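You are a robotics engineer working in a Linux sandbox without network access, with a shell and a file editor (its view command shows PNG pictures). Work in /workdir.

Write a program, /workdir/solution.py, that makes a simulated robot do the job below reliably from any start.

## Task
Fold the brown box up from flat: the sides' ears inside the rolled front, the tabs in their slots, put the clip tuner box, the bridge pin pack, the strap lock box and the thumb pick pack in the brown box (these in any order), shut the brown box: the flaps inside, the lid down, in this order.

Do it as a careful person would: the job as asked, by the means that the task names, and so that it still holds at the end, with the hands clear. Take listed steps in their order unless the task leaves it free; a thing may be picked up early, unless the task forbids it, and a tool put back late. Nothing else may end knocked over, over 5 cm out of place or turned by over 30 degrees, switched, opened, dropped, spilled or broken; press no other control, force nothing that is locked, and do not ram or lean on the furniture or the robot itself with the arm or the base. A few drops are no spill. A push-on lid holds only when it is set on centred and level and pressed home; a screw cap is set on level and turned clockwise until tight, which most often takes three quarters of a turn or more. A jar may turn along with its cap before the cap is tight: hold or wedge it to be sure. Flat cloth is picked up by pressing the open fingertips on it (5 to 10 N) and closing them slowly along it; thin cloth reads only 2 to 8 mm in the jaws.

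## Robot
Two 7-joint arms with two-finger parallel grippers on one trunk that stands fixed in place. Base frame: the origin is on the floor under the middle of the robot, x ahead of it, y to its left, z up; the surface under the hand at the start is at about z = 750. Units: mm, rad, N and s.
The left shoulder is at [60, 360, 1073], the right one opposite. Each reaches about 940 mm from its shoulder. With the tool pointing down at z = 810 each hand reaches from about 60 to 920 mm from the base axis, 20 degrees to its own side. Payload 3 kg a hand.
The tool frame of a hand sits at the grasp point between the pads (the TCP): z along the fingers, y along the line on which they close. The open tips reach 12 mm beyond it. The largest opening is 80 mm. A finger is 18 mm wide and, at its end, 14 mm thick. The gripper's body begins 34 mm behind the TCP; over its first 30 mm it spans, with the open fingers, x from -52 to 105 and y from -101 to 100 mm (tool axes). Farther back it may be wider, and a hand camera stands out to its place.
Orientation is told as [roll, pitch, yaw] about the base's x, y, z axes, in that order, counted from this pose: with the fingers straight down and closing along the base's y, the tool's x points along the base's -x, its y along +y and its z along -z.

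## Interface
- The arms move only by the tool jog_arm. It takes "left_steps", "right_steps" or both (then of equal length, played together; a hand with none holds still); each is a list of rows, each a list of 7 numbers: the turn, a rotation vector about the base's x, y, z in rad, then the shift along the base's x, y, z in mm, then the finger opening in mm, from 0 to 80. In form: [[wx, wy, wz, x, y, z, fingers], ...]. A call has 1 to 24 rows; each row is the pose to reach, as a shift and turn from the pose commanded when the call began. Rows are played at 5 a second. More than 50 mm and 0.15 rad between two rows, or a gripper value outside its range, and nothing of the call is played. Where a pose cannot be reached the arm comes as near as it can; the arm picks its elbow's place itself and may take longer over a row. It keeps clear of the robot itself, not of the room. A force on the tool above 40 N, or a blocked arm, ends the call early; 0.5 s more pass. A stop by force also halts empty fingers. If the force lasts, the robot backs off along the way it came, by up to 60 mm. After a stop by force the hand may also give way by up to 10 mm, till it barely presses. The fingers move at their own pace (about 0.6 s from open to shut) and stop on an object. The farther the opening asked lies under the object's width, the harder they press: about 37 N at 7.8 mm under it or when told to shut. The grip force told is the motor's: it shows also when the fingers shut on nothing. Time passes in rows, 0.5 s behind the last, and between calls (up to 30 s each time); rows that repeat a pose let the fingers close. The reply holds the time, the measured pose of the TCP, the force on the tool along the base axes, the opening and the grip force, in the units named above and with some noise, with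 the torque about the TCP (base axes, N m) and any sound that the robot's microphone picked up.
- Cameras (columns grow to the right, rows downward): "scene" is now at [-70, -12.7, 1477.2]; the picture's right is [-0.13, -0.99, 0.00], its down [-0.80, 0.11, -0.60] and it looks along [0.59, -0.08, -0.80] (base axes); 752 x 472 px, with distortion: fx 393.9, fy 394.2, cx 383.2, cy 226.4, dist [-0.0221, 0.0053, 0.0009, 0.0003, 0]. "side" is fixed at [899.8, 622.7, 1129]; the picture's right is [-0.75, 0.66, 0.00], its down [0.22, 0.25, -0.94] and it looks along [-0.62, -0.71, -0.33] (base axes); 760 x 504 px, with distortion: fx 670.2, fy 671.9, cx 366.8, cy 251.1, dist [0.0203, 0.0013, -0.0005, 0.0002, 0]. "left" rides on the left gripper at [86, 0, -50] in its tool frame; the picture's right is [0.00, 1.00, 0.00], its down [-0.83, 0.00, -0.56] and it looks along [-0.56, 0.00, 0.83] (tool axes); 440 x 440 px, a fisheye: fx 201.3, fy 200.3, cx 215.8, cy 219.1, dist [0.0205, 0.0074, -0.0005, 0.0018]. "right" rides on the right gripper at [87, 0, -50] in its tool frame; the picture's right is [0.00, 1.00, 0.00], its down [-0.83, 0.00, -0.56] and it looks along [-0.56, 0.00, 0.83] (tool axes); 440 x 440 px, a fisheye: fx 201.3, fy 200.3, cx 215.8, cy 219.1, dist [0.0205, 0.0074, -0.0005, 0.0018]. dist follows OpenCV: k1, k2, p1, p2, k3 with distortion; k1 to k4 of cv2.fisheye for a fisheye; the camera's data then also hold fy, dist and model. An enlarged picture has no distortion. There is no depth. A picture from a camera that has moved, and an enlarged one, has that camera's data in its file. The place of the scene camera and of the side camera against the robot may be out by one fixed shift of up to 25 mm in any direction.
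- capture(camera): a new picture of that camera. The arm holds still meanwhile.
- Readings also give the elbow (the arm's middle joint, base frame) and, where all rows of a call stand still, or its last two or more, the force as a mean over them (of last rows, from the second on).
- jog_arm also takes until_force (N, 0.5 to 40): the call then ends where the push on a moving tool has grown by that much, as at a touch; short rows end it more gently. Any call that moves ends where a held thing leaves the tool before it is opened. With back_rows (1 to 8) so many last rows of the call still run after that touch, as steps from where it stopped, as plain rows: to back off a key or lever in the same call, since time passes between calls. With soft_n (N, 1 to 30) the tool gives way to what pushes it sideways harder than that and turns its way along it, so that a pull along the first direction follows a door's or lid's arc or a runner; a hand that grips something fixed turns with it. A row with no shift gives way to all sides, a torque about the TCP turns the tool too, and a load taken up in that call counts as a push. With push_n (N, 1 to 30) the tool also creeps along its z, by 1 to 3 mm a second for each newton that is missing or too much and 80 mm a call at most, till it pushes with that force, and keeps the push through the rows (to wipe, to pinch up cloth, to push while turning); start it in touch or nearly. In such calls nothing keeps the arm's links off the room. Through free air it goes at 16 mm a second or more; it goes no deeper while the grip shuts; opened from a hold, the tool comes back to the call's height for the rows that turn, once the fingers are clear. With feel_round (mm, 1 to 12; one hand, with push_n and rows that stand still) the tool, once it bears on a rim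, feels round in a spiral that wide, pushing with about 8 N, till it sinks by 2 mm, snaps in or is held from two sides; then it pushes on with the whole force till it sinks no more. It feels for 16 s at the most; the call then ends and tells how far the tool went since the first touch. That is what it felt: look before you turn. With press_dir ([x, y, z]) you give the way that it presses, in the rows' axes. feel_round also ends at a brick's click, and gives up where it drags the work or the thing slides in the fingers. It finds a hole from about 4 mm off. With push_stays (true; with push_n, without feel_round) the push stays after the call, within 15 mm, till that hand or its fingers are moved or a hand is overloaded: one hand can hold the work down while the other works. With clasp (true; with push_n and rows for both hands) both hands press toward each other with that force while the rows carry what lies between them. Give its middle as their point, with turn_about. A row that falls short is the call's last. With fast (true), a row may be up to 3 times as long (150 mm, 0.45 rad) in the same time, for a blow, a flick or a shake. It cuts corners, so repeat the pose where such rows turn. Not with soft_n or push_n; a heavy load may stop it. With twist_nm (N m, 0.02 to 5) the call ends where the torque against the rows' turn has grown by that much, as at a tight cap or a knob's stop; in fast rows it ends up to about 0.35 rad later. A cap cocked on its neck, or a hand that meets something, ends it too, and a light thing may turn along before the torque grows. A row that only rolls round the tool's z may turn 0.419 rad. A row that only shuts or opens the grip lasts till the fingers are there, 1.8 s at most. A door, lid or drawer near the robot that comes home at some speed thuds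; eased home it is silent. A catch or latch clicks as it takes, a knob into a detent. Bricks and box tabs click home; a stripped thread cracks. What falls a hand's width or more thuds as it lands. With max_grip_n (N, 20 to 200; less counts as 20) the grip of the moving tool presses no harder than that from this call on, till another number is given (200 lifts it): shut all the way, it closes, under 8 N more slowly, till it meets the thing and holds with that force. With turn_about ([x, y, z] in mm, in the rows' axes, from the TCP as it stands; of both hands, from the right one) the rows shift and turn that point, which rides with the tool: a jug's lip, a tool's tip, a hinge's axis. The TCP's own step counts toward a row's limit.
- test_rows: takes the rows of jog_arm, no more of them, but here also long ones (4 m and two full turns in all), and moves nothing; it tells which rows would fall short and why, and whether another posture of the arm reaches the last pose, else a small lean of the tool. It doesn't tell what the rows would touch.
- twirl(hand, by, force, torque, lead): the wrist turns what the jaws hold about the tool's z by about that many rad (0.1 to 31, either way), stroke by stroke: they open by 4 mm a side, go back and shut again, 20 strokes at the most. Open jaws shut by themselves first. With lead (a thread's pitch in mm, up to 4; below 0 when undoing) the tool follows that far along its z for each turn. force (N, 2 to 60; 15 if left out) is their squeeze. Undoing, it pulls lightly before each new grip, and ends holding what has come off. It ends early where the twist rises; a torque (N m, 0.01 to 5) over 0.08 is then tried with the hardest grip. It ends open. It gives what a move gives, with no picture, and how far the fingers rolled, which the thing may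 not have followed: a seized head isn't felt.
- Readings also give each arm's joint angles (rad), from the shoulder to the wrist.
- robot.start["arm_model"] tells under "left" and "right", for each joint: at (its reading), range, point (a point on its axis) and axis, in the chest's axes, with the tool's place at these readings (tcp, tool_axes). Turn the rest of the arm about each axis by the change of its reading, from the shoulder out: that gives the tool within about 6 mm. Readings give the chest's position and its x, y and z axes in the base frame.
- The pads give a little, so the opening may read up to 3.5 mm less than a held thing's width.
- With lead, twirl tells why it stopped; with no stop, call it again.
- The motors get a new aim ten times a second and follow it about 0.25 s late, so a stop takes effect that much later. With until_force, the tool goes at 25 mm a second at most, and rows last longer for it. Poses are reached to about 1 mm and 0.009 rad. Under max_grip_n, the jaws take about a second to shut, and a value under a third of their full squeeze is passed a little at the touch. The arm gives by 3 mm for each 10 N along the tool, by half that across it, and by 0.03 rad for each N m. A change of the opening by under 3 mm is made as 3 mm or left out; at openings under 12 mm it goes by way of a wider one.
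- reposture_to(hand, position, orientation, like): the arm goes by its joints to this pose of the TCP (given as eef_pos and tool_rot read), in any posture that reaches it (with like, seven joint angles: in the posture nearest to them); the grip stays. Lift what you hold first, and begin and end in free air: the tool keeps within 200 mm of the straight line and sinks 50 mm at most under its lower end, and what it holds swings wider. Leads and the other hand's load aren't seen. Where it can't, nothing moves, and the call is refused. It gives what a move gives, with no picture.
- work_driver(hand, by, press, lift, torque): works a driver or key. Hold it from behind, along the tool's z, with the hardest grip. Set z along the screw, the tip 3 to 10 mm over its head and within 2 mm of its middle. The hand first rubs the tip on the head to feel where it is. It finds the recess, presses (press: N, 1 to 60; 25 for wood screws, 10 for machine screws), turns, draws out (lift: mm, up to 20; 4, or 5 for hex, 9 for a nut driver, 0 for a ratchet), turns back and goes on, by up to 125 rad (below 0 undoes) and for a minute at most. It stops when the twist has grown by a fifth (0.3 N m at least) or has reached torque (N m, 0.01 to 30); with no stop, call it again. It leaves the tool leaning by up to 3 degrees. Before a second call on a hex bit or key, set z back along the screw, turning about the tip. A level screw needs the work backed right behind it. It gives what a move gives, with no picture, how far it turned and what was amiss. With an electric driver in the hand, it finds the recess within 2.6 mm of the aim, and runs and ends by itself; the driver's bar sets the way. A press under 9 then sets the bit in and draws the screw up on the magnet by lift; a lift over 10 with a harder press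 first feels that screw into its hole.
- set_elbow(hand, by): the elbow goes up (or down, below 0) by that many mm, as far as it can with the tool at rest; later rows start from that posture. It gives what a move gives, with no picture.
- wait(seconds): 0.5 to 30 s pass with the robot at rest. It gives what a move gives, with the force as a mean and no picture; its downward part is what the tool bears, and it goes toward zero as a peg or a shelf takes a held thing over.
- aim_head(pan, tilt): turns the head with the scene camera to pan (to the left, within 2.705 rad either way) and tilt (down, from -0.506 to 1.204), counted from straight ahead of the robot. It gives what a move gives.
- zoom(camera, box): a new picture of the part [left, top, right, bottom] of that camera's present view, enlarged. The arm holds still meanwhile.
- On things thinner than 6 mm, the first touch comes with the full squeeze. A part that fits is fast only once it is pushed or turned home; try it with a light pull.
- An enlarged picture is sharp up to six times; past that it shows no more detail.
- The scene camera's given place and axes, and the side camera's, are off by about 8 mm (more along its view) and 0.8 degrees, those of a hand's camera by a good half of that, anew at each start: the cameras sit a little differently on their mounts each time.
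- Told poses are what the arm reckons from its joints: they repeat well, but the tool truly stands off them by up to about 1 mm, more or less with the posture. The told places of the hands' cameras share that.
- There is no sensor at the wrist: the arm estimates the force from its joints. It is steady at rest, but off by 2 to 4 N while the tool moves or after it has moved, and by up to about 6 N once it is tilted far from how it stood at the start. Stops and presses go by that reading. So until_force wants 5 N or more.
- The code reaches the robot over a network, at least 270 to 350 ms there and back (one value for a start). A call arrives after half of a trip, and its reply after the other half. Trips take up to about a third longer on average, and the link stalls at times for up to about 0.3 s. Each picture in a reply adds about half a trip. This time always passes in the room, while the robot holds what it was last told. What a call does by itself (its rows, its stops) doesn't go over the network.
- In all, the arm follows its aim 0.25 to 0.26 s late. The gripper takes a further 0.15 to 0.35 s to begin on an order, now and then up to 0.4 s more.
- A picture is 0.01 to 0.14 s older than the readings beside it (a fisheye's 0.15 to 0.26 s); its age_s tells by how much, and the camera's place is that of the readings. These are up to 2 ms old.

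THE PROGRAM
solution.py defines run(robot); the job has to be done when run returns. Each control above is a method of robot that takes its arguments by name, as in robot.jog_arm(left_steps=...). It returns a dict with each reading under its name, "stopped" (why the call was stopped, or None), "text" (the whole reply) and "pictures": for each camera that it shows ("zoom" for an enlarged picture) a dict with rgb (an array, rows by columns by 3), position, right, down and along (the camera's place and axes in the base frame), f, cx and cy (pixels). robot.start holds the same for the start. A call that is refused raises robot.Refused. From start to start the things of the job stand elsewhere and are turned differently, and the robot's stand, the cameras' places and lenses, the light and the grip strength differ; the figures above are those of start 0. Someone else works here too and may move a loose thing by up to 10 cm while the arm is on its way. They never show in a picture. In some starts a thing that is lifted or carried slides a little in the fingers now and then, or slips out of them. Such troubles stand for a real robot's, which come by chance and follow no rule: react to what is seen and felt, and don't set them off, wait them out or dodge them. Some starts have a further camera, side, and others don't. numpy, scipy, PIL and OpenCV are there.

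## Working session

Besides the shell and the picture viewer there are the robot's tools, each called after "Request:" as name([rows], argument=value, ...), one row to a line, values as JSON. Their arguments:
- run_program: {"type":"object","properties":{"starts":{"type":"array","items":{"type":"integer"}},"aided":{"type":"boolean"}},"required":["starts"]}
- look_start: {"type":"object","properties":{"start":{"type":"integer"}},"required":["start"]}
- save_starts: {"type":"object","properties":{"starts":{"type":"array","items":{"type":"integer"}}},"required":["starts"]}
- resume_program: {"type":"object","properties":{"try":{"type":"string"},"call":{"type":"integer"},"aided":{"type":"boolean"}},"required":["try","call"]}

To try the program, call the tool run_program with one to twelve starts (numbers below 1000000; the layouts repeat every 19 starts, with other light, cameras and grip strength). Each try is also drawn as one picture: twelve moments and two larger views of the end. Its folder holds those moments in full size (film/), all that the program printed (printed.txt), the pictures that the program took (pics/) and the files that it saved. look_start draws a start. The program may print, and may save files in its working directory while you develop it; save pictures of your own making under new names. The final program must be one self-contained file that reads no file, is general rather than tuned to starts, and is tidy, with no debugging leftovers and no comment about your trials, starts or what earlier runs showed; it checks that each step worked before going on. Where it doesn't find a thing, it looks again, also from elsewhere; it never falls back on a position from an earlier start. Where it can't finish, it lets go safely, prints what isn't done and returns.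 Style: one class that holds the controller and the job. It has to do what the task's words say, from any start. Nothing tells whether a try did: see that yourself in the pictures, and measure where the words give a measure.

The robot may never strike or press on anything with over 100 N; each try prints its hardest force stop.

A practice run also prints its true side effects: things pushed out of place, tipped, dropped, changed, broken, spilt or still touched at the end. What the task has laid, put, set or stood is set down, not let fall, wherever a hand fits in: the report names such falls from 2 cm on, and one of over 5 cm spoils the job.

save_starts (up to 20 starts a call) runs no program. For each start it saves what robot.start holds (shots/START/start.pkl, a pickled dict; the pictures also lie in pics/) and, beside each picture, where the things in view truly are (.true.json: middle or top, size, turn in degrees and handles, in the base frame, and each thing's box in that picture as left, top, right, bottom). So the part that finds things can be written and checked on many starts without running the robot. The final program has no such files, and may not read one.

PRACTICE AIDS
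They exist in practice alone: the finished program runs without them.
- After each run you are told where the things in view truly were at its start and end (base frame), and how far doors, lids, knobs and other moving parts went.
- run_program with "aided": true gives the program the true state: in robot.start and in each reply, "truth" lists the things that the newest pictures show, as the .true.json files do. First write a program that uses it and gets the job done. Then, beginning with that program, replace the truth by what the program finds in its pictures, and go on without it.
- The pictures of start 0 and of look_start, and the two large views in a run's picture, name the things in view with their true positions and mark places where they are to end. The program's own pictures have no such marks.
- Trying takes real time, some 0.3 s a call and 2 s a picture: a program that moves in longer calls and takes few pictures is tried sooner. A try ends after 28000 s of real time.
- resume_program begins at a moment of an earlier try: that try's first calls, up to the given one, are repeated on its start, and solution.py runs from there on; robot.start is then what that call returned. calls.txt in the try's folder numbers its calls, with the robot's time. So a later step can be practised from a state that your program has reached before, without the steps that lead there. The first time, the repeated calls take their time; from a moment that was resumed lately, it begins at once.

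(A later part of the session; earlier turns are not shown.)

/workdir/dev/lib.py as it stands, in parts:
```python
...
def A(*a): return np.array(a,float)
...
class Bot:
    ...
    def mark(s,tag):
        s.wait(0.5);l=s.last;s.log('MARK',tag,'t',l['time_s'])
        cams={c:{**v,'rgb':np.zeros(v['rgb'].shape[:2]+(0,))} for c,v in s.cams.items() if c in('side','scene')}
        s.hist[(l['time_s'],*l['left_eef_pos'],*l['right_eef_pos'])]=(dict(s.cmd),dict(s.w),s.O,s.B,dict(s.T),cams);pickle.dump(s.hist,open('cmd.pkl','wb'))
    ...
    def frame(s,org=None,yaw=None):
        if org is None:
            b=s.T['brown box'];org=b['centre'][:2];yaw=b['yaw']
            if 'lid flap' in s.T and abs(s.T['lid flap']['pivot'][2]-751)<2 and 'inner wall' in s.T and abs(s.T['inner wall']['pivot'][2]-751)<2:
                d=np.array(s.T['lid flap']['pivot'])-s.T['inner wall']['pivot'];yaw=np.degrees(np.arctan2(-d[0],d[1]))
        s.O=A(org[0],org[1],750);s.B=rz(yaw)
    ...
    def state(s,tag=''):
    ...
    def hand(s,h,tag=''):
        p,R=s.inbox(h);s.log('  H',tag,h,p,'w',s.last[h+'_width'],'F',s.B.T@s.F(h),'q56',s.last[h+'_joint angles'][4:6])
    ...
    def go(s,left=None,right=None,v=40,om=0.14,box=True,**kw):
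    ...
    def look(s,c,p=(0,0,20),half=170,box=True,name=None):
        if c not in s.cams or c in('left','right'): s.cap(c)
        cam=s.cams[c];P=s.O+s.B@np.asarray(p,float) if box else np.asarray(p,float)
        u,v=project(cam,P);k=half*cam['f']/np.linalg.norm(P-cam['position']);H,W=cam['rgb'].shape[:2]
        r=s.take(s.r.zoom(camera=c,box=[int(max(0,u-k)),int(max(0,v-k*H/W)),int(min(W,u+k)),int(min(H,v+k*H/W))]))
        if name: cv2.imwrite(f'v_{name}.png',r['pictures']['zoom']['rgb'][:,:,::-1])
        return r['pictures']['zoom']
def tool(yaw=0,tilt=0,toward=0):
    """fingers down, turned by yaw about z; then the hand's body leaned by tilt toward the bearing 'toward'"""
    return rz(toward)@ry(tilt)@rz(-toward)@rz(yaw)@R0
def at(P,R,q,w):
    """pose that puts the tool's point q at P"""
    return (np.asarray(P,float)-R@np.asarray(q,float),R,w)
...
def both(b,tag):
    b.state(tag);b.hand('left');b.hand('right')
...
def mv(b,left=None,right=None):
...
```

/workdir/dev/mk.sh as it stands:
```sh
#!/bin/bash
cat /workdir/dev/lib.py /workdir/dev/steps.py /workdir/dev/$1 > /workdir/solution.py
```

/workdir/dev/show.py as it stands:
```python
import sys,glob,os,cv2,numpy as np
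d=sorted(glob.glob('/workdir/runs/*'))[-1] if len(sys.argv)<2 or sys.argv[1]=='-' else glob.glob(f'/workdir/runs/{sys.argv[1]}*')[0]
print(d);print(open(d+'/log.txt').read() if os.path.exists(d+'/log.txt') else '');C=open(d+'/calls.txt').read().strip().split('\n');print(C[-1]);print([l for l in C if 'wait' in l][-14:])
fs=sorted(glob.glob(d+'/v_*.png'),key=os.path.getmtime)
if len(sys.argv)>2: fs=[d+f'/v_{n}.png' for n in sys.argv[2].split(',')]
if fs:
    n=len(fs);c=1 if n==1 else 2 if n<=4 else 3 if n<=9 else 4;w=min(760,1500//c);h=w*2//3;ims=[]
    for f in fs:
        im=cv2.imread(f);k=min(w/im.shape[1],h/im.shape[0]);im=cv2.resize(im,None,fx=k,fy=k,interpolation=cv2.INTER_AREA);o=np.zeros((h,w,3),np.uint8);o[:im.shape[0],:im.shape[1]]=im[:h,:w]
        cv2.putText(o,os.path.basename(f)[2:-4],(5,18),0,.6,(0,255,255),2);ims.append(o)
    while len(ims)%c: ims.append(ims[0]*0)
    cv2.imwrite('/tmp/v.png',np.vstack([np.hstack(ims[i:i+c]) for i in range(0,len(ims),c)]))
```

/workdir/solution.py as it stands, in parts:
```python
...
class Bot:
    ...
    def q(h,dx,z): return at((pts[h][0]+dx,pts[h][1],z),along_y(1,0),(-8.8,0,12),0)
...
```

View /workdir/start0/pics/000_scene.png

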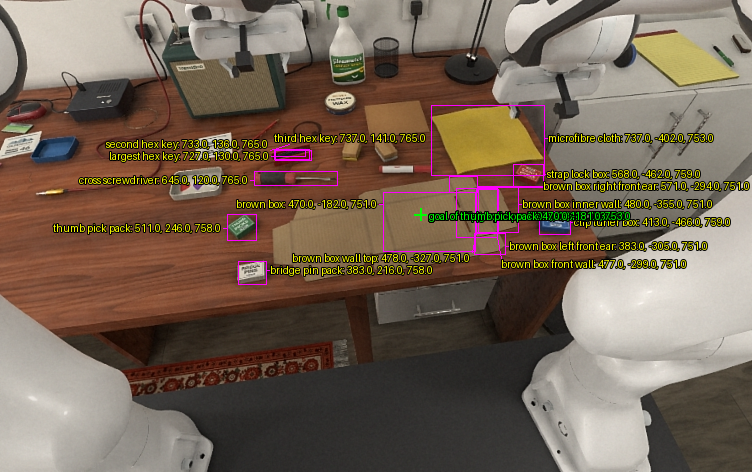

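View /workdir/start0/pics/000_side.png

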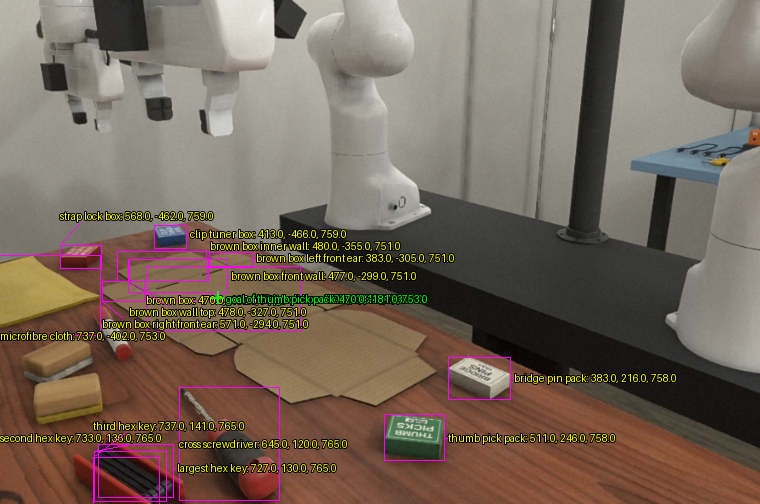

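```bash
cd /workdir/dev; python3 show.py 031; cat ../runs/031_start0/calls.txt | head -40; cat e8.py e9.py
```

```text
/workdir/runs/031_start0
{'right': np.float64(1.2999999999999772), 'left': np.float64(1.5000000000000226)}
  S slid rliwi=-0 rsi=-0 rfrea=0 li=0 rbaea=0 frwa=-0 lifl=0 wato=0 box[-4. -1.  2.] y1.0 t0
  H  left [120.  246.   71.5] w 0.0 F [ 2.  -1.   0.5] q56 [-0.497, 0.545]
  H  right [131.6 -51.   72.2] w 0.0 F [-0.2  1.5 -0.2] q56 [-0.311, 0.417]
MARK slid t 15.2
  S z rsi=0 rfrea=0 rbaea=0 frwa=0 lsi=-1 bawa=0 wato=0 lbaea=0 inwa=0 box[ 2. -0.  2.] y1.0 t0
  H  left [-52.7  25.2 142.3] w 80.0 F [ 0.7 -3.1  1.4] q56 [-0.372, 0.606]
  H  right [ 88.6 -24.9  17.1] w 80.0 F [-1.2 -1.4 20.5] q56 [-0.288, 0.653]
  S z rest rsi=0 lsi=-1 rfrea=0 rbaea=0 lfrea=0 lbaea=0 frwa=0 bawa=0 wato=0 box[ 2. -0.  2.] y1.0 t0
  H  left [-140.8   24.5   50. ] w 80.0 F [ 1.3 -4.   0.2] q56 [-0.311, 0.503]
  H  right [ 88.6 -24.9  17.1] w 80.0 F [-1.3 -0.  20. ] q56 [-0.288, 0.653]
  S z free lsi=-1 frwa=0 rsi=0 lfrea=0 lbaea=0 wato=0 rfrea=0 bawa=0 inwa=0 rbaea=0 box[ 2. -0.  2.] y1.0 t0
  H  left [-142.1   24.7    0.6] w 80.0 F [ 1.4 -2.5 -0.1] q56 [-0.155, 0.417]
  H  right [-17.  -25.6  59.7] w 80.0 F [ 0.8 -0.5  1.8] q56 [-0.079, 0.579]
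  S n lsi=60 frwa=0 lfrea=0 rsi=0 lbaea=0 wato=0 rfrea=0 bawa=0 inwa=0 rbaea=0 box[ 6. -0.  1.] y1.0 t0
  H  left [-103.3   23.3   41.1] w 80.0 F [-6.1 -4.4  1.5] q56 [-0.188, 0.433]
  H  right [-12.2 -24.6  16.9] w 80.0 F [ 1.9  1.8 20.1] q56 [-0.265, 0.466]
  S n free rsi=-0 lsi=29 rbaea=0 lfrea=0 lbaea=0 rfrea=0 bawa=0 frwa=0 box[ 5. -0.  2.] y1.0 t0
  H  left [-138.2   19.4   17.1] w 80.0 F [ 0.4 -1.4 -0.2] q56 [-0.037, 0.431]
  H  right [139.1  -0.7  14.3] w 80.0 F [-4.4 -1.8 17. ] q56 [-0.335, 0.717]
MARK set t 40.1

25 40.1 s wait
['8 15.2 s wait', '25 40.1 s wait']
1 2.8 s jog_arm
2 4.6 s jog_arm
3 6.2 s jog_arm
4 8.9 s jog_arm
5 10.3 s jog_arm
6 10.6 s zoom
7 13.9 s jog_arm
8 15.2 s wait
9 16.9 s jog_arm
10 18.6 s jog_arm
11 19.8 s jog_arm
12 23.0 s jog_arm
13 23.3 s zoom
14 25.2 s jog_arm
15 25.5 s zoom
16 27.6 s jog_arm
17 27.9 s zoom
18 29.7 s jog_arm
19 31.0 s jog_arm
20 33.6 s jog_arm
21 33.9 s zoom
22 35.8 s jog_arm
23 38.2 s jog_arm
24 38.6 s zoom
25 40.1 s wait
def main(b):
    b.strict=False
    def where(): b.look('side',(0,0,40),200);t=b.T['brown box'];return A(*t['centre'][:2],t['yaw'])
    def err(t,h='right'): b.log(b.last['time_s'],t,'p',b.inbox(h)[0],'F',b.F(h),where())
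    p=where();b.frame(p[:2],p[2]);q=lambda x,z,y=40: at((x,y,z),along_y(1,0),(0,0,12),80)
    def tz(): return b.cmd['right'][0][2]-762
    for y,stay,n,d,v in((40,1,5,10,5),(40,1,5,40,5),(40,0,5,40,5),(10,1,5,40,5),(10,0,20,40,5),(10,0,20,-60,30),(10,0,20,-60,10)):
        p=where();b.frame(p[:2],p[2]);x0=-d/2 if d!=40 else -15
        b.go(right=[q(x0,20,y),q(x0,5,y),q(x0,3,y)],v=25)
        if stay: press(b,'right',n)
        else: b.go(right=[q(x0,3,y)]*3,push_n=n,press_dir=[0,0,-1])
        err('pressed');b.go(right=[q(x0+d,tz(),y)]*2,v=v,push_n=n,press_dir=[0,0,-1]);err((y,stay,n,d,v));lift(b,'right',20)
import re
def short(t):
    m=re.findall(r'row (\d+): ([^;]*); short by ([\d.]+)',t)
    return 'ok' if not m else f"{m[-1][1].split()[-1][:4]}{float(m[-1][2]):.0f}@{m[0][0]}"
def main(b):
    def wrap(h,cam,L):
        sg=1 if h=='right' else -1
        return [(b.B.T@(A(520,-300*sg,1000)-b.O),tool(cam*k*sg),80) for k in(.33,.66)]+L
    b.log('hook depth: x, lowest z')
    for x in(165,172,180,188):
        b.frame((0,0),0);R=along_y(-1,25)
        b.log(x,[short(test(b,left=[at((x+100,60,100),R,(8.8,0,12),80),at((x,60,40),R,(8.8,0,12),80),at((x,60,z),R,(8.8,0,12),80)])) for z in(-12,-22)])
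    for X,Y in((420,-227),(450,-180),(450,-80),(400,20),(537,-53),(420,13),(450,160),(400,260),(537,187)):
      b.frame((X,Y),0)
      for near in('left','right'):
        far=OTHER[near];o=[]
        for lean,cx,st in((14,45,9),(14,45,25),(20,42,25),(14,38,25)):
            P={}
            for h,g in((near,-1),(far,1)):
                sg=1 if h=='left' else -1;R=along_y(g,lean)
                P[h]=wrap(h,180 if g>0 else 0,[at((g*x,sg*yy,z),R,(0,0,12),80) for x,yy,z in((130,st+(120 if g<0 else 0),90),(130,st,60),(130,st,6),(78,st,32),(cx,st,12))])
            o.append(short(test(b,**P)))
        b.log(X,Y,'near',near,*[f'{k:10}' for k in o])
```

View /tmp/v.png

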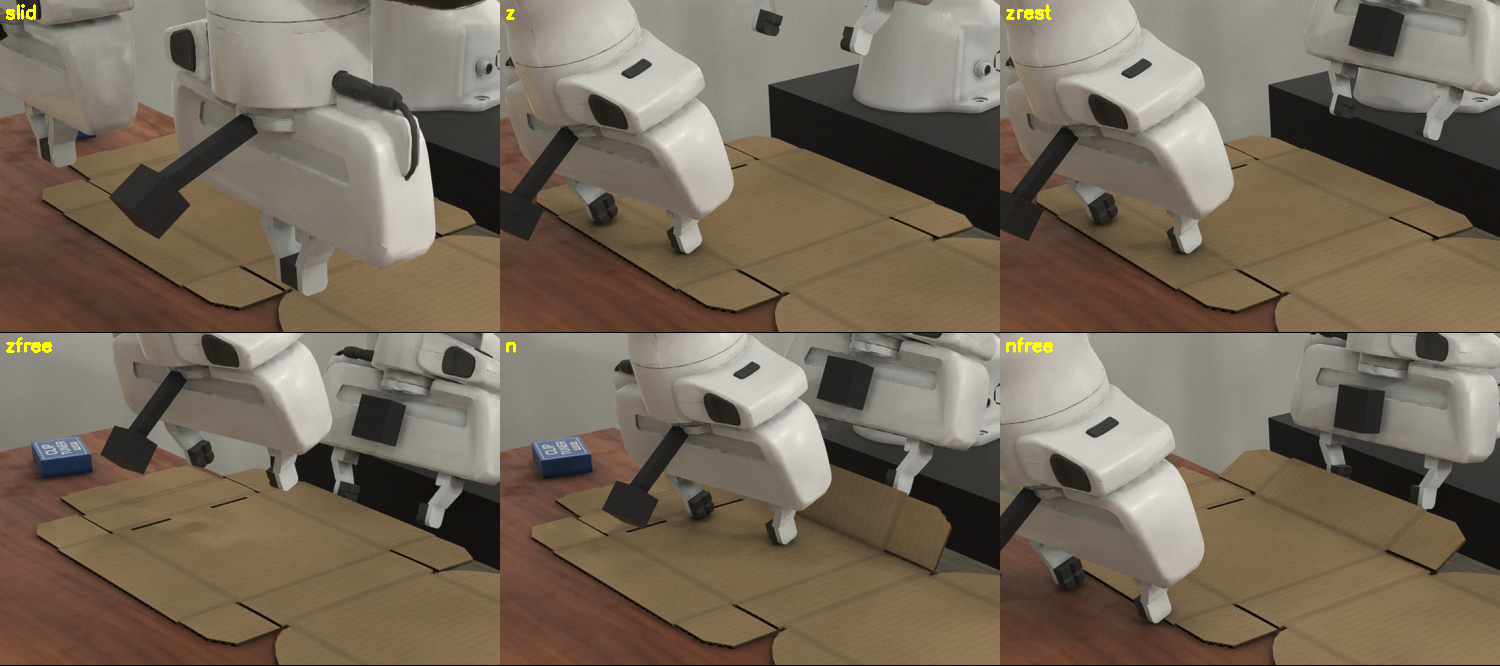

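```bash
cd /workdir/dev; cp steps.py steps_v1.py; cat > steps.py <<'EOF'
OTHER={'left':'right','right':'left'}
EX,EY,EZ=np.eye(3)
NEAR,FAR,FRONT,BACK=180,0,-90,90      # bearings in the box frame
def dirn(a): return A(np.cos(np.radians(a)),np.sin(np.radians(a)),0)
def facing(out,lean): return tool(out+180,lean,out)   # camera and lean toward 'out', fingers spread across it
def lift(b,h,dz,v=40):
    p,R=b.cmd[h];b.go(**{h:[(p+A(0,0,dz),R,b.w[h])]},box=False,v=v)
def tip(p,out,lean,w):
    """pose whose lowest tip edge is at height p[2], tip middle over p"""
    R=facing(out,lean);return at(A(*p)+EZ*7*np.sin(np.radians(lean)),R,(0,0,12),w)
def touch(hinge,out,a,d,lean,w,h=14,bite=3.5,floor=1.5):
    """fingers against the outer face of a panel that stands at elevation a"""
    o=dirn(out);c,s=np.cos(np.radians(a)),np.sin(np.radians(a));cl,sl=np.cos(np.radians(lean)),np.sin(np.radians(lean))
    u,n,f,t=c*o+s*EZ,s*o-c*EZ,sl*o+cl*EZ,cl*o-sl*EZ
    if a<90-lean: C=A(*hinge)+d*u+1.4*n-h*f-bite*t
    else: C=A(*hinge)+(d-h)*u+(1.4-bite+max(0,-15*t@n))*n
    if floor is not None: C=C+f*max(0,floor-(C+16*t)[2])/cl
    return at(C,facing(out,lean),(-8.8,0,12),w)
def up(q,dz,dxy=(0,0)): return (q[0]+A(*dxy,dz),q[1],q[2])
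def pin(b,h,p,out,lean,w,n=20,z=2.8,also=None):
    P={h:[tip((*p,z+k),out,lean,w) for k in(12,4,1,-n*.15,-n*.3,-n*.3)]}
    if also: P.update(also)
    b.go(**P,v=25)
def pinpose(p,out,lean,w,z): return tip((*p,z),out,lean,w)
def arc(a0,a1,step=13): return np.linspace(a0,a1,int(np.ceil(abs(a1-a0)/step))+1)
def ang(b,n): return b.T[n]['now']
def seek(b,c='side',p=(0,60,30),half=330,name=None):
    b.look(c,p,half,name=name);t=b.T['brown box']
    a=b.T['front wall']['axis'] if 'front wall' in b.fresh else b.T['back wall']['axis'] if 'back wall' in b.fresh else None
    yaw=t['yaw'] if a is None else (np.degrees(np.arctan2(a[1],a[0]))+90)%180-90
    b.state(name or '');b.frame(t['centre'][:2],yaw)
HX,SD=68.6,49.4
def near_side(b,near,rep):
    far=OTHER[near];g=1 if near=='left' else -1;H=(-HX,25*g,1.4)
    def N(a,bite=3.5): return touch(H,NEAR,a,SD,27,80,bite=bite,floor=None)
    P=(10,-25*g)
    mv(b,**{far:[pinpose(P,FAR,16,80,45)],near:[up(N(0,-10),60)]})
    pin(b,far,P,FAR,16,80,also={near:[up(N(0,-10),25),N(0,-10)]});rep('pinned')
    b.go(**{near:[N(0,-3),N(0,1)]+[N(a) for a in(4,*arc(13,95),95)]},v=28);rep('n')
    b.go(**{near:[N(a,0) for a in(80,62,45)]+[N(40,-8)]},v=40);lift(b,far,70)
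def inward(b,near,dx,rep):
    a=ang(b,'left side');H=(-HX,70,1.4)
    def N(bite): return touch(H,NEAR,a,SD,27,80,bite=bite)
    b.go(**{near:[N(-8)]},v=30);b.go(**{near:[N(0),up(N(0),0,(dx,0)),up(N(0),0,(dx-8,0))]},v=12)
def tilt_far(b,near,rep,top=52):
    far=OTHER[near];g=1 if near=='left' else -1;a=ang(b,'left side');P=(HX+17,-10*g)
    def Z(al,bite=2): return touch((HX-2*HX*np.cos(np.radians(al)),25*g,1.4+2*HX*np.sin(np.radians(al))),NEAR,a+al+min(al,5),SD,27,80,h=20,bite=bite)
    mv(b,**{far:[pinpose(P,FAR,16,80,45)],near:[Z(0,-8)]})
    pin(b,far,P,FAR,16,80)
    b.go(**{near:[Z(k) for k in(0,3,*arc(8,top,8),top)]},v=30);rep('z')
    b.go(**{near:[Z(k,0) for k in arc(top-10,15,10)]},v=45);rep('zrest')
    lift(b,far,50,25);b.go(**{near:[Z(7,-2),Z(0,-8)]},v=30)
def far_side(b,near,rep):
    far=OTHER[near];g=1 if near=='left' else -1;H=(HX,-25*g,1.4);a0=ang(b,'right side');P=(-10,25*g)
    def N(a,bite=3.5): return touch(H,FAR,a,SD,22,80,bite=bite)
    lift(b,near,45);mv(b,**{far:[up(N(a0,-10),50)],near:[pinpose(P,NEAR,16,80,60)]})
    pin(b,near,P,NEAR,16,80,also={far:[N(a0,-10)]})
    b.go(**{far:[N(a0,-3),N(a0,1)]+[N(a) for a in(*arc(a0+6,95),95)]},v=28);rep('f')
    b.go(**{far:[N(a,0) for a in(80,62,45)]+[N(40,-8)]},v=40);lift(b,near,60)
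def squeeze(b,near,hx,d,y,w,names,rep,end=166,lean=18,st=20,h=16,hold=3):
    far=OTHER[near];g=1 if near=='left' else -1;a0=min(ang(b,n) for n in names)
    def N(out,a,bite=3.5): return touch((-hx,y+st*g,1.4) if out==NEAR else (hx,y-st*g,1.4),out,a,d,lean,w,h=h,bite=bite)
    def two(L): return {near:[N(NEAR,*k) for k in L],far:[N(FAR,*k) for k in L]}
    mv(b,**{near:[up(N(NEAR,a0,-10),45)],far:[N(FAR,a0,-10)]});b.go(**two([(a0,-10)]),v=30)
    b.go(**two([(a0,-2)]+[(a,3.5) for a in arc(a0+8,end,10)]+[(end,3.5)]*hold),v=28);rep('top')
    b.go(**two([(a,0) for a in arc(end-15,75,15)]+[(70,-8)]),v=40)
EOF
cat > e10.py <<'EOF'
def main(b):
    def rep(t): b.look('side',(0,60,50),280,name=t);both(b,t)
    seek(b)
    near_side(b,'left',rep);seek(b,name='nfree')
    inward(b,'left',60,rep);seek(b,name='in');b.mark('in')
    tilt_far(b,'left',rep);seek(b,name='zfree');b.mark('z')
    far_side(b,'left',rep);seek(b,name='ffree');b.mark('f')
    squeeze(b,'left',HX,SD,0,80,('left side','right side'),rep);seek(b,name='sq');b.mark('sq')
EOF
./mk.sh e10.py
```

```text
(no output)
```

Request:
resume_program(try="031_start0", call=8, aided=true)

```text
start 0: the program ran to its end; ended at 20 s after 4 calls; force stops 0; side effects: none; picture: runs/033_start0/film.png
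truly, at the start (base frame, mm): brown box middle [470.0, -182.0, 751.0], turned 3.0 degrees; clip tuner box middle [413.0, -466.0, 759.0], turned -106.0 degrees; brown box inside top [470.0, -181.0, 753.0], turned 3.0 degrees; bridge pin pack middle [383.0, 216.0, 758.0], turned -86.0 degrees; strap lock box middle [568.0, -462.0, 759.0], turned 48.0 degrees; thumb pick pack middle [511.0, 246.0, 758.0], turned -52.0 degrees; brown box inner wall middle [480.0, -355.0, 751.0], turned to 0.0 degrees (shut 90.0, open 0.0); brown box wall top middle [478.0, -327.0, 751.0], turned to -0.0 degrees (shut 90.0, open 0.0); brown box right front ear middle [571.0, -294.0, 751.0], turned to -0.0 degrees (shut 90.0, open 0.0); brown box front wall middle [477.0, -299.0, 751.0], turned to -0.0 degrees (shut 90.0, open 0.0); cross screwdriver middle [645.0, 120.0, 765.0], turned -97.0 degrees; brown box left front ear middle [383.0, -305.0, 751.0], turned to -0.0 degrees (shut 90.0, open 0.0); largest hex key middle [727.0, 130.0, 765.0], turned to -0.0 degrees (shut 0.0, open 180.0); microfibre cloth middle [737.0, -402.0, 753.0], its own corners [[602.0, -290.0, 753.0], [623.0, -528.0, 754.0], [864.0, -509.0, 753.0], [843.0, -271.0, 753.0]], 100% lying open; second hex key middle [733.0, 136.0, 765.0], turned to -0.0 degrees (shut 0.0, open 180.0); third hex key middle [737.0, 141.0, 765.0], turned to -0.0 degrees (shut 0.0, open 180.0)
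truly, at the end (base frame, mm): brown box middle [389.0, -183.0, 752.0], turned 1.0 degrees; clip tuner box middle [413.0, -466.0, 759.0], turned -106.0 degrees; brown box inside top [389.0, -181.0, 753.0], turned 1.0 degrees; bridge pin pack middle [383.0, 216.0, 758.0], turned -86.0 degrees; strap lock box middle [568.0, -462.0, 759.0], turned 48.0 degrees; thumb pick pack middle [511.0, 246.0, 758.0], turned -52.0 degrees; brown box left side middle [295.0, -184.0, 751.0], turned to -0.0 degrees (shut 90.0, open 0.0); brown box right side middle [483.0, -182.0, 752.0], turned to -0.1 degrees (shut 90.0, open 0.0); brown box front wall middle [390.0, -300.0, 752.0], turned to -0.0 degrees (shut 90.0, open 0.0); brown box left back ear middle [294.0, -68.0, 752.0], turned to 0.0 degrees (shut 90.0, open 0.0); brown box wall top middle [390.0, -328.0, 752.0], turned to 0.0 degrees (shut 90.0, open 0.0); brown box right front ear middle [484.0, -300.0, 752.0], turned to 0.0 degrees (shut 90.0, open 0.0); brown box left front ear middle [296.0, -301.0, 752.0], turned to 0.0 degrees (shut 90.0, open 0.0); brown box back wall middle [388.0, -66.0, 752.0], turned to -0.0 degrees (shut 90.0, open 0.0); brown box inner wall middle [391.0, -356.0, 752.0], turned to 0.0 degrees (shut 90.0, open 0.0); brown box right back ear middle [482.0, -66.0, 752.0], turned to 0.1 degrees (shut 90.0, open 0.0)
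truly, parts that move: brown box inner wall turns from 90 (shut) to 0 (open) degrees: 0 at the start, 0 to 0 on the way, 0 at the end; brown box wall top turns from 90 (shut) to 0 (open) degrees: -0 at the start, -0 to -0 on the way, 0 at the end; brown box right front ear turns from 90 (shut) to 0 (open) degrees: -0 at the start, -0 to -0 on the way, 0 at the end; brown box front wall turns from 90 (shut) to 0 (open) degrees: -0 at the start, -0 to -0 on the way, -0 at the end; brown box left front ear turns from 90 (shut) to 0 (open) degrees: -0 at the start, -0 to -0 on the way, 0 at the end; largest hex key turns from 0 (shut) to 180 (open) degrees: -0 at the start, -0 to -0 on the way, -0 at the end; second hex key turns from 0 (shut) to 180 (open) degrees: -0 at the start, -0 to -0 on the way, -0 at the end; third hex key turns from 0 (shut) to 180 (open) degrees: -0 at the start, -0 to -0 on the way, -0 at the end
```

```bash
cd /workdir/dev; python3 show.py
```

```text
/workdir/runs/033_start0
resumed uns/031_start0/cmd.pkl 15.2
  S  rsi=-0 rfrea=0 lliwi=0 lbaea=0 frwa=-0 li=0 bawa=-0 wato=0 rbaea=0 box[0. 0. 2.] y1.0 t0
  !  ["left hand out of reach, approached as far as the arm can: row 3 (row 3: the arm would meet the robot's body; short by 4.0 mm and 0.0 rad)"]
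  S ABORT lsi=-0 rsi=-0 frwa=-0 lbaea=0 wato=0 rfrea=0 lfrea=0 bawa=-0 inwa=0 rbaea=0 box[0. 0. 2.] y1.0 t0
  H  left [-133.7   23.8   -5.2] w 80.0 F [ 1.8  1.  -1. ] q56 [-0.742, 0.335]
  H  right [ 12.5 -25.4  20.2] w 80.0 F [1.1 0.3 0.7] q56 [-0.157, 0.497]

12 19.3 s zoom
['8 15.2 s wait']
```

View /tmp/v.png

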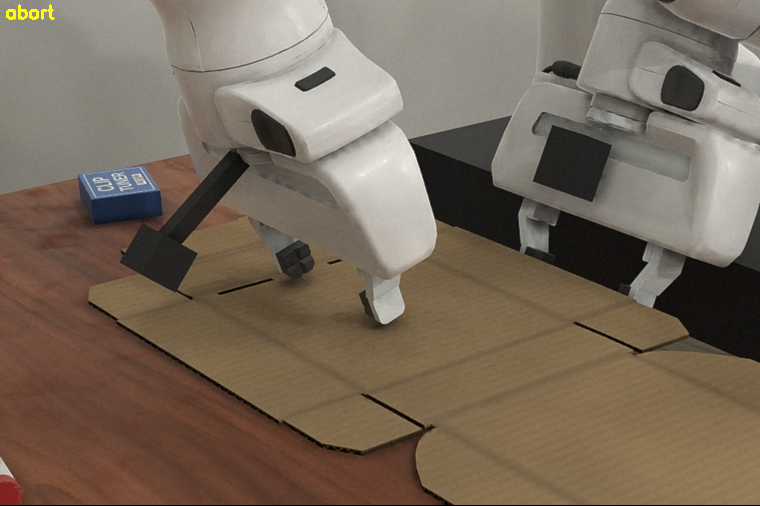

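```bash
cd /workdir/dev; python3 - <<'EOF'
s=open('steps.py').read()
s=s.replace("if a<90-lean: C=A(*hinge)+d*u+1.4*n-h*f-bite*t","if a<90-lean: C=A(*hinge)+d*u+1.4*n-h*f-bite*o/cl")
s=s.replace("touch(H,NEAR,a,SD,27,80,bite=bite,floor=None)","touch(H,NEAR,a,SD,25,80,bite=bite,floor=None)")
s=s.replace(",SD,27,",",SD,25,")
open('steps.py','w').write(s)
EOF
./mk.sh e10.py
```

```text
(no output)
```

Request:
resume_program(try="031_start0", call=8, aided=true)

```text
start 0: the program ran to its end; ended at 39 s after 17 calls; force stops 0; side effects: order box right side is still touched; picture: runs/034_start0/film.png
truly, at the start (base frame, mm): brown box middle [470.0, -182.0, 751.0], turned 3.0 degrees; clip tuner box middle [413.0, -466.0, 759.0], turned -106.0 degrees; brown box inside top [470.0, -181.0, 753.0], turned 3.0 degrees; bridge pin pack middle [383.0, 216.0, 758.0], turned -86.0 degrees; strap lock box middle [568.0, -462.0, 759.0], turned 48.0 degrees; thumb pick pack middle [511.0, 246.0, 758.0], turned -52.0 degrees; brown box inner wall middle [480.0, -355.0, 751.0], turned to 0.0 degrees (shut 90.0, open 0.0); brown box wall top middle [478.0, -327.0, 751.0], turned to -0.0 degrees (shut 90.0, open 0.0); brown box right front ear middle [571.0, -294.0, 751.0], turned to -0.0 degrees (shut 90.0, open 0.0); brown box front wall middle [477.0, -299.0, 751.0], turned to -0.0 degrees (shut 90.0, open 0.0); cross screwdriver middle [645.0, 120.0, 765.0], turned -97.0 degrees; brown box left front ear middle [383.0, -305.0, 751.0], turned to -0.0 degrees (shut 90.0, open 0.0); largest hex key middle [727.0, 130.0, 765.0], turned to -0.0 degrees (shut 0.0, open 180.0); microfibre cloth middle [737.0, -402.0, 753.0], its own corners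 [[602.0, -290.0, 753.0], [623.0, -528.0, 754.0], [864.0, -509.0, 753.0], [843.0, -271.0, 753.0]], 100% lying open; second hex key middle [733.0, 136.0, 765.0], turned to -0.0 degrees (shut 0.0, open 180.0); third hex key middle [737.0, 141.0, 765.0], turned to -0.0 degrees (shut 0.0, open 180.0)
truly, at the end (base frame, mm): brown box middle [452.0, -183.0, 751.0], turned 1.0 degrees; clip tuner box middle [413.0, -466.0, 759.0], turned -106.0 degrees; brown box inside top [452.0, -181.0, 753.0], turned 1.0 degrees; bridge pin pack middle [383.0, 216.0, 758.0], turned -86.0 degrees; strap lock box middle [568.0, -462.0, 759.0], turned 48.0 degrees; thumb pick pack middle [511.0, 246.0, 758.0], turned -52.0 degrees; brown box right side middle [547.0, -182.0, 751.0], turned to -0.0 degrees (shut 90.0, open 0.0); marker pen middle [635.0, -160.0, 759.0], turned -99.0 degrees; brown box right front ear middle [548.0, -299.0, 752.0], turned to 0.1 degrees (shut 90.0, open 0.0); brown box left side middle [366.0, -185.0, 770.0], turned to 46.4 degrees (shut 90.0, open 0.0); brown box right back ear middle [544.0, -65.0, 752.0], turned to 0.2 degrees (shut 90.0, open 0.0); brown box front wall middle [454.0, -300.0, 752.0], turned to 0.5 degrees (shut 90.0, open 0.0); brown box left back ear middle [364.0, -68.0, 770.0], turned to -0.3 degrees (shut 90.0, open 0.0); brown box back wall middle [450.0, -66.0, 751.0], turned to 0.0 degrees (shut 90.0, open 0.0); brown box wall top middle [455.0, -328.0, 752.0], turned to -0.0 degrees (shut 90.0, open 0.0); felt oiling block middle [712.0, -120.0, 763.0], turned 18.0 degrees
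truly, parts that move: brown box inner wall turns from 90 (shut) to 0 (open) degrees: 0 at the start, 0 to 0 on the way, 0 at the end; brown box wall top turns from 90 (shut) to 0 (open) degrees: -0 at the start, -0 to -0 on the way, -0 at the end; brown box right front ear turns from 90 (shut) to 0 (open) degrees: -0 at the start, -0 to 0.1 on the way, 0.1 at the end; brown box front wall turns from 90 (shut) to 0 (open) degrees: -0 at the start, -0 to 0.5 on the way, 0.5 at the end; brown box left front ear turns from 90 (shut) to 0 (open) degrees: -0 at the start, -0 to -0 on the way, 0 at the end; largest hex key turns from 0 (shut) to 180 (open) degrees: -0 at the start, -0 to -0 on the way, -0 at the end; second hex key turns from 0 (shut) to 180 (open) degrees: -0 at the start, -0 to -0 on the way, -0 at the end; third hex key turns from 0 (shut) to 180 (open) degrees: -0 at the start, -0 to -0 on the way, -0 at the end
```

```bash
cd /workdir/dev; python3 show.py
```

```text
/workdir/runs/034_start0
resumed uns/031_start0/cmd.pkl 15.2
  S  rsi=-0 rfrea=0 lliwi=0 lbaea=0 frwa=-0 li=0 bawa=-0 wato=0 rbaea=0 box[0. 0. 2.] y1.0 t0
  S pinned lsi=0 rsi=0 frwa=0 lbaea=0 wato=0 rfrea=0 bawa=0 lfrea=0 inwa=0 rbaea=0 box[0. 0. 1.] y1.0 t0
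  H  left [-136.6   24.5   -5.9] w 80.0 F [ 2.5  0.8 -1.2] q56 [-0.778, 0.34]
  H  right [ 13.2 -24.5  16.9] w 79.7 F [-5.4  0.5 23.3] q56 [-0.175, 0.476]
  S n lsi=91 rsi=0 frwa=0 lbaea=0 wato=0 lfrea=0 rfrea=0 bawa=0 inwa=0 rbaea=0 box[ 3. -0.  1.] y0.0 t0
  H  left [-79.9  23.3  43.6] w 80.0 F [-4.6 -2.3  2.2] q56 [-0.574, 0.337]
  H  right [ 16.2 -24.8  17. ] w 80.0 F [-0.7  0.2 21. ] q56 [-0.175, 0.478]
  S nfree lsi=46 lbaea=0 rsi=0 frwa=0 wato=0 lfrea=0 rfrea=0 bawa=0 inwa=0 rbaea=0 box[ 3. -0.  1.] y0.0 t0
  S in lbaea=1 lsi=46 lfrea=0 bawa=0 frwa=-0 wato=0 rsi=0 lliwi=0 inwa=0 rfrea=0 box[59.  0.  1.] y1.0 t0
MARK in t 32.6
  !  ['left hand out of reach, approached as far as the arm can: row 9 (row 9: the arm would meet the other arm; short by 23.0 mm and 0.0 rad)']
  S ABORT rsi=-0 rfrea=0 lsi=46 rbaea=0 frwa=0 lbaea=-0 bawa=0 wato=-0 box[ 1. -0.  1.] y1.0 t0
  H  left [-39.7  25.2 132.6] w 80.0 F [ 0.5 -3.  -0.5] q56 [-0.377, 0.45]
  H  right [89.3 -9.6 16.8] w 80.0 F [-3.9 -1.3 19.8] q56 [-0.267, 0.73]

25 39.1 s zoom
['8 15.2 s wait', '21 32.6 s wait']
```

View /tmp/v.png

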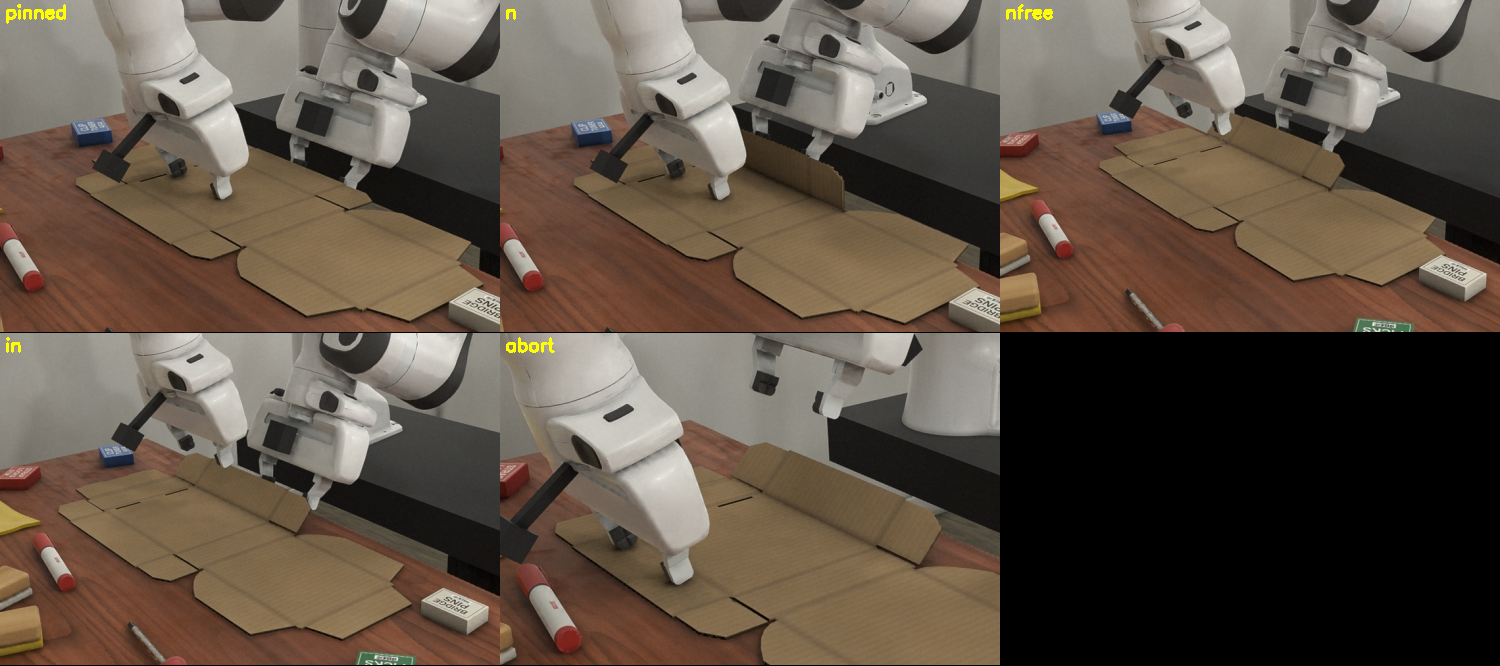

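```bash
cd /workdir/dev; python3 - <<'EOF'
s=open('steps.py').read()
a=s.index('def tilt_far');b=s.index('def far_side')
s=s[:a]+'''def tilt_far(b,near,rep,top=50):
    far=OTHER[near];g=1 if near=='left' else -1;a=ang(b,'left side');P=(HX+17,-25*g)
    def Z(al,bite=2,give=13): return touch((HX-2*HX*np.cos(np.radians(al)),35*g,1.4+2*HX*np.sin(np.radians(al))),NEAR,a+al+give,SD,22+.4*al,80,h=31,bite=bite)
    mv(b,**{far:[pinpose(P,FAR,14,80,45)],near:[up(Z(0,-8,0),4)]})
    pin(b,far,P,FAR,14,80,also={near:[Z(0,-4,0)]})
    b.go(**{near:[Z(0,0,6)]+[Z(k) for k in(1,4,*arc(8,top,8),top)]},v=30);rep('z')
    b.go(**{near:[Z(k,0,3) for k in arc(top-10,15,10)]},v=45);rep('zrest')
    lift(b,far,50,25);b.go(**{near:[Z(7,-2,0),Z(0,-8,0)]},v=30)
'''+s[b:]
s=s.replace("touch(H,FAR,a,SD,22,80,bite=bite)","touch(H,FAR,a,SD,14,80,bite=bite)")
s=s.replace("out,a,d,lean,w,h=h,bite=bite)","out,a,d,np.interp(a,(60,120),(14,lean)),w,h=h,bite=bite)")
open('steps.py','w').write(s)
EOF
cat > e10.py <<'EOF'
def main(b):
    def rep(t): b.look('side',(0,60,50),280,name=t);both(b,t)
    seek(b)
    tilt_far(b,'left',rep);seek(b,name='zfree');b.mark('z')
    far_side(b,'left',rep);seek(b,name='ffree');b.mark('f')
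    squeeze(b,'left',HX,SD,0,80,('left side','right side'),rep);seek(b,name='sq');b.mark('sq')
EOF
./mk.sh e10.py
```

```text
(no output)
```

Request:
resume_program(try="034_start0", call=21, aided=true)

```text
start 0: the program ran to its end; ended at 46 s after 10 calls; force stops 1, the hardest at 40 N; side effects: order box is still touched; picture: runs/035_start0/film.png
truly, at the start (base frame, mm): brown box middle [470.0, -182.0, 751.0], turned 3.0 degrees; clip tuner box middle [413.0, -466.0, 759.0], turned -106.0 degrees; brown box inside top [470.0, -181.0, 753.0], turned 3.0 degrees; bridge pin pack middle [383.0, 216.0, 758.0], turned -86.0 degrees; strap lock box middle [568.0, -462.0, 759.0], turned 48.0 degrees; thumb pick pack middle [511.0, 246.0, 758.0], turned -52.0 degrees; brown box inner wall middle [480.0, -355.0, 751.0], turned to 0.0 degrees (shut 90.0, open 0.0); brown box wall top middle [478.0, -327.0, 751.0], turned to -0.0 degrees (shut 90.0, open 0.0); brown box right front ear middle [571.0, -294.0, 751.0], turned to -0.0 degrees (shut 90.0, open 0.0); brown box front wall middle [477.0, -299.0, 751.0], turned to -0.0 degrees (shut 90.0, open 0.0); cross screwdriver middle [645.0, 120.0, 765.0], turned -97.0 degrees; brown box left front ear middle [383.0, -305.0, 751.0], turned to -0.0 degrees (shut 90.0, open 0.0); largest hex key middle [727.0, 130.0, 765.0], turned to -0.0 degrees (shut 0.0, open 180.0); microfibre cloth middle [737.0, -402.0, 753.0], its own corners [[602.0, -290.0, 753.0], [623.0, -528.0, 754.0], [864.0, -509.0, 753.0], [843.0, -271.0, 753.0]], 100% lying open; second hex key middle [733.0, 136.0, 765.0], turned to -0.0 degrees (shut 0.0, open 180.0); third hex key middle [737.0, 141.0, 765.0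], turned to -0.0 degrees (shut 0.0, open 180.0)
truly, at the end (base frame, mm): brown box middle [402.0, -183.0, 751.0], turned 0.0 degrees; clip tuner box middle [413.0, -466.0, 759.0], turned -106.0 degrees; brown box inside top [402.0, -181.0, 753.0], turned 0.0 degrees; bridge pin pack middle [383.0, 216.0, 758.0], turned -86.0 degrees; strap lock box middle [568.0, -462.0, 759.0], turned 48.0 degrees; thumb pick pack middle [511.0, 246.0, 758.0], turned -52.0 degrees; brown box left side middle [313.0, -183.0, 766.0], turned to 35.5 degrees (shut 90.0, open 0.0); brown box right side middle [496.0, -183.0, 753.0], turned to 3.5 degrees (shut 90.0, open 0.0); brown box left back ear middle [312.0, -67.0, 766.0], turned to -0.4 degrees (shut 90.0, open 0.0); brown box back wall middle [402.0, -66.0, 752.0], turned to 0.0 degrees (shut 90.0, open 0.0); brown box right front ear middle [496.0, -300.0, 753.0], turned to 0.2 degrees (shut 90.0, open 0.0); marker pen middle [635.0, -160.0, 759.0], turned -99.0 degrees; brown box left front ear middle [313.0, -301.0, 766.0], turned to -0.0 degrees (shut 90.0, open 0.0); brown box right back ear middle [496.0, -66.0, 753.0], turned to 0.1 degrees (shut 90.0, open 0.0); brown box front wall middle [402.0, -300.0, 752.0], turned to 0.2 degrees (shut 90.0, open 0.0); brown box wall top middle [402.0, -328.0, 752.0], turned to 0.0 degrees (shut 90.0, open 0.0)
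truly, parts that move: brown box inner wall turns from 90 (shut) to 0 (open) degrees: 0 at the start, 0 to 0 on the way, 0 at the end; brown box wall top turns from 90 (shut) to 0 (open) degrees: -0 at the start, -0 to -0 on the way, 0 at the end; brown box right front ear turns from 90 (shut) to 0 (open) degrees: -0 at the start, -0 to 0.2 on the way, 0.2 at the end; brown box front wall turns from 90 (shut) to 0 (open) degrees: -0 at the start, -0 to 0.5 on the way, 0.2 at the end; brown box left front ear turns from 90 (shut) to 0 (open) degrees: -0 at the start, -0 to -0 on the way, -0 at the end; largest hex key turns from 0 (shut) to 180 (open) degrees: -0 at the start, -0 to -0 on the way, -0 at the end; second hex key turns from 0 (shut) to 180 (open) degrees: -0 at the start, -0 to -0 on the way, -0 at the end; third hex key turns from 0 (shut) to 180 (open) degrees: -0 at the start, -0 to -0 on the way, -0 at the end
```

```bash
cd /workdir/dev; python3 show.py
```

```text
/workdir/runs/035_start0
resumed uns/034_start0/cmd.pkl 32.6
  S  lbaea=1 lsi=46 lfrea=0 bawa=0 frwa=-0 wato=0 rsi=0 lliwi=0 inwa=0 rfrea=0 box[0. 0. 1.] y1.0 t0
  S z rsi=1 rfrea=0 lsi=46 frwa=0 rbaea=0 lbaea=-0 wato=0 bawa=0 inwa=0 box[2. 1. 3.] y1.0 t1
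  H  left [-28.4  35.  126.7] w 80.0 F [ 2.3 -1.8 -0.1] q56 [-0.639, 0.307]
  H  right [ 90.5 -24.7  16.9] w 79.7 F [-2.8 -1.4 16.7] q56 [-0.279, 0.688]
  S zrest rsi=1 lsi=46 lbaea=-0 rfrea=0 frwa=0 bawa=0 rbaea=0 wato=0 lfrea=0 box[2. 1. 3.] y1.0 t1
  H  left [-87.2  35.2  59.4] w 80.0 F [-0.2 -1.9  1.7] q56 [-0.452, 0.29]
  H  right [ 90.5 -24.7  16.9] w 79.7 F [-2.4 -0.7 16.1] q56 [-0.279, 0.686]
  ! stopped in row 2 (left hand): the force on the tool passed its limit at 40 N (the readings are from after the  
  S ABORT lsi=36 rsi=4 lbaea=-0 bawa=0 rfrea=0 lfrea=-0 rbaea=0 frwa=0 wato=0 box[-49.   1.   1.] y0.0 t0
  H  left [-112.    34.3   17.9] w 80.0 F [-1.5 -0.5  2.2] q56 [-0.377, 0.255]
  H  right [ 88.  -25.4  60.6] w 80.0 F [ 0.2 -1.3 -0.5] q56 [-0.225, 0.77]

31 46.2 s zoom
['8 15.2 s wait', '21 32.6 s wait']
```

View /tmp/v.png

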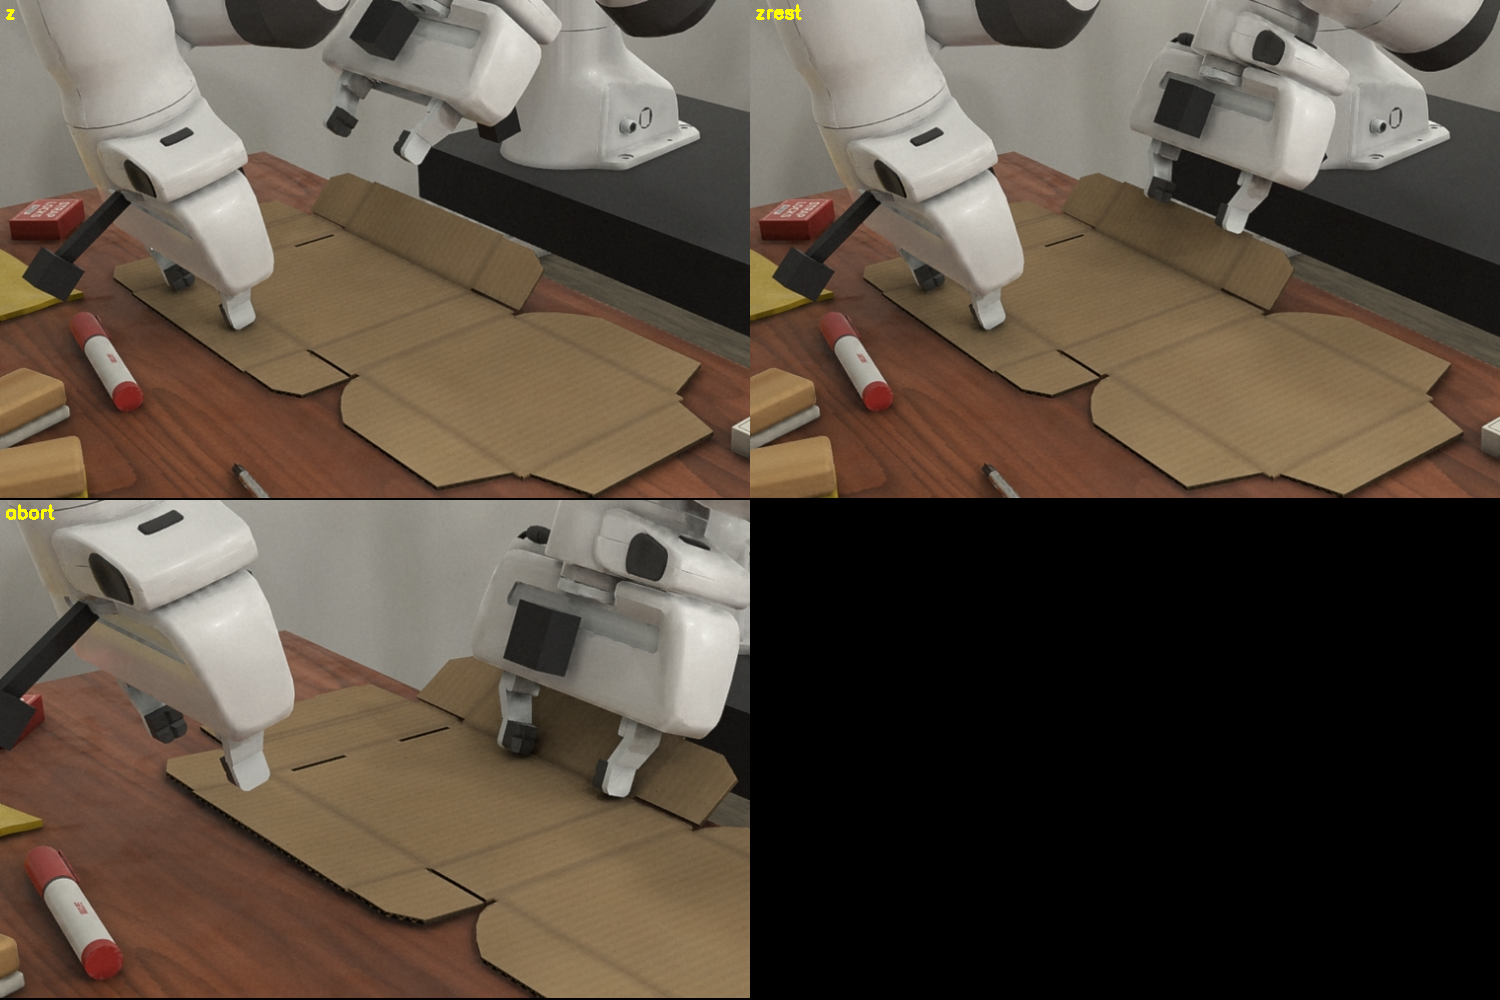

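```bash
cd /workdir/dev; cat > e11.py <<'EOF'
def main(b):
    def rep(t): b.look('side',(0,60,50),250,name=t);b.state(t);b.hand('left')
    seek(b);near='left'
    far=OTHER[near];g=1 if near=='left' else -1;a=ang(b,'left side');P=(HX+14,-25*g)
    def Z(al,bite=2,give=13): return touch((HX-2*HX*np.cos(np.radians(al)),35*g,1.4+2*HX*np.sin(np.radians(al))),NEAR,a+al+give,SD,22+.4*al,80,h=31,bite=bite)
    mv(b,**{far:[pinpose(P,FAR,14,80,45)],near:[up(Z(0,-8,0),4)]})
    pin(b,far,P,FAR,14,80,also={near:[Z(0,-4,0)]})
    for al in(0,4,8,14,20,28):
        b.go(left=[Z(al)],v=12);rep(f'a{al}')
EOF
./mk.sh e11.py
```

```text
(no output)
```

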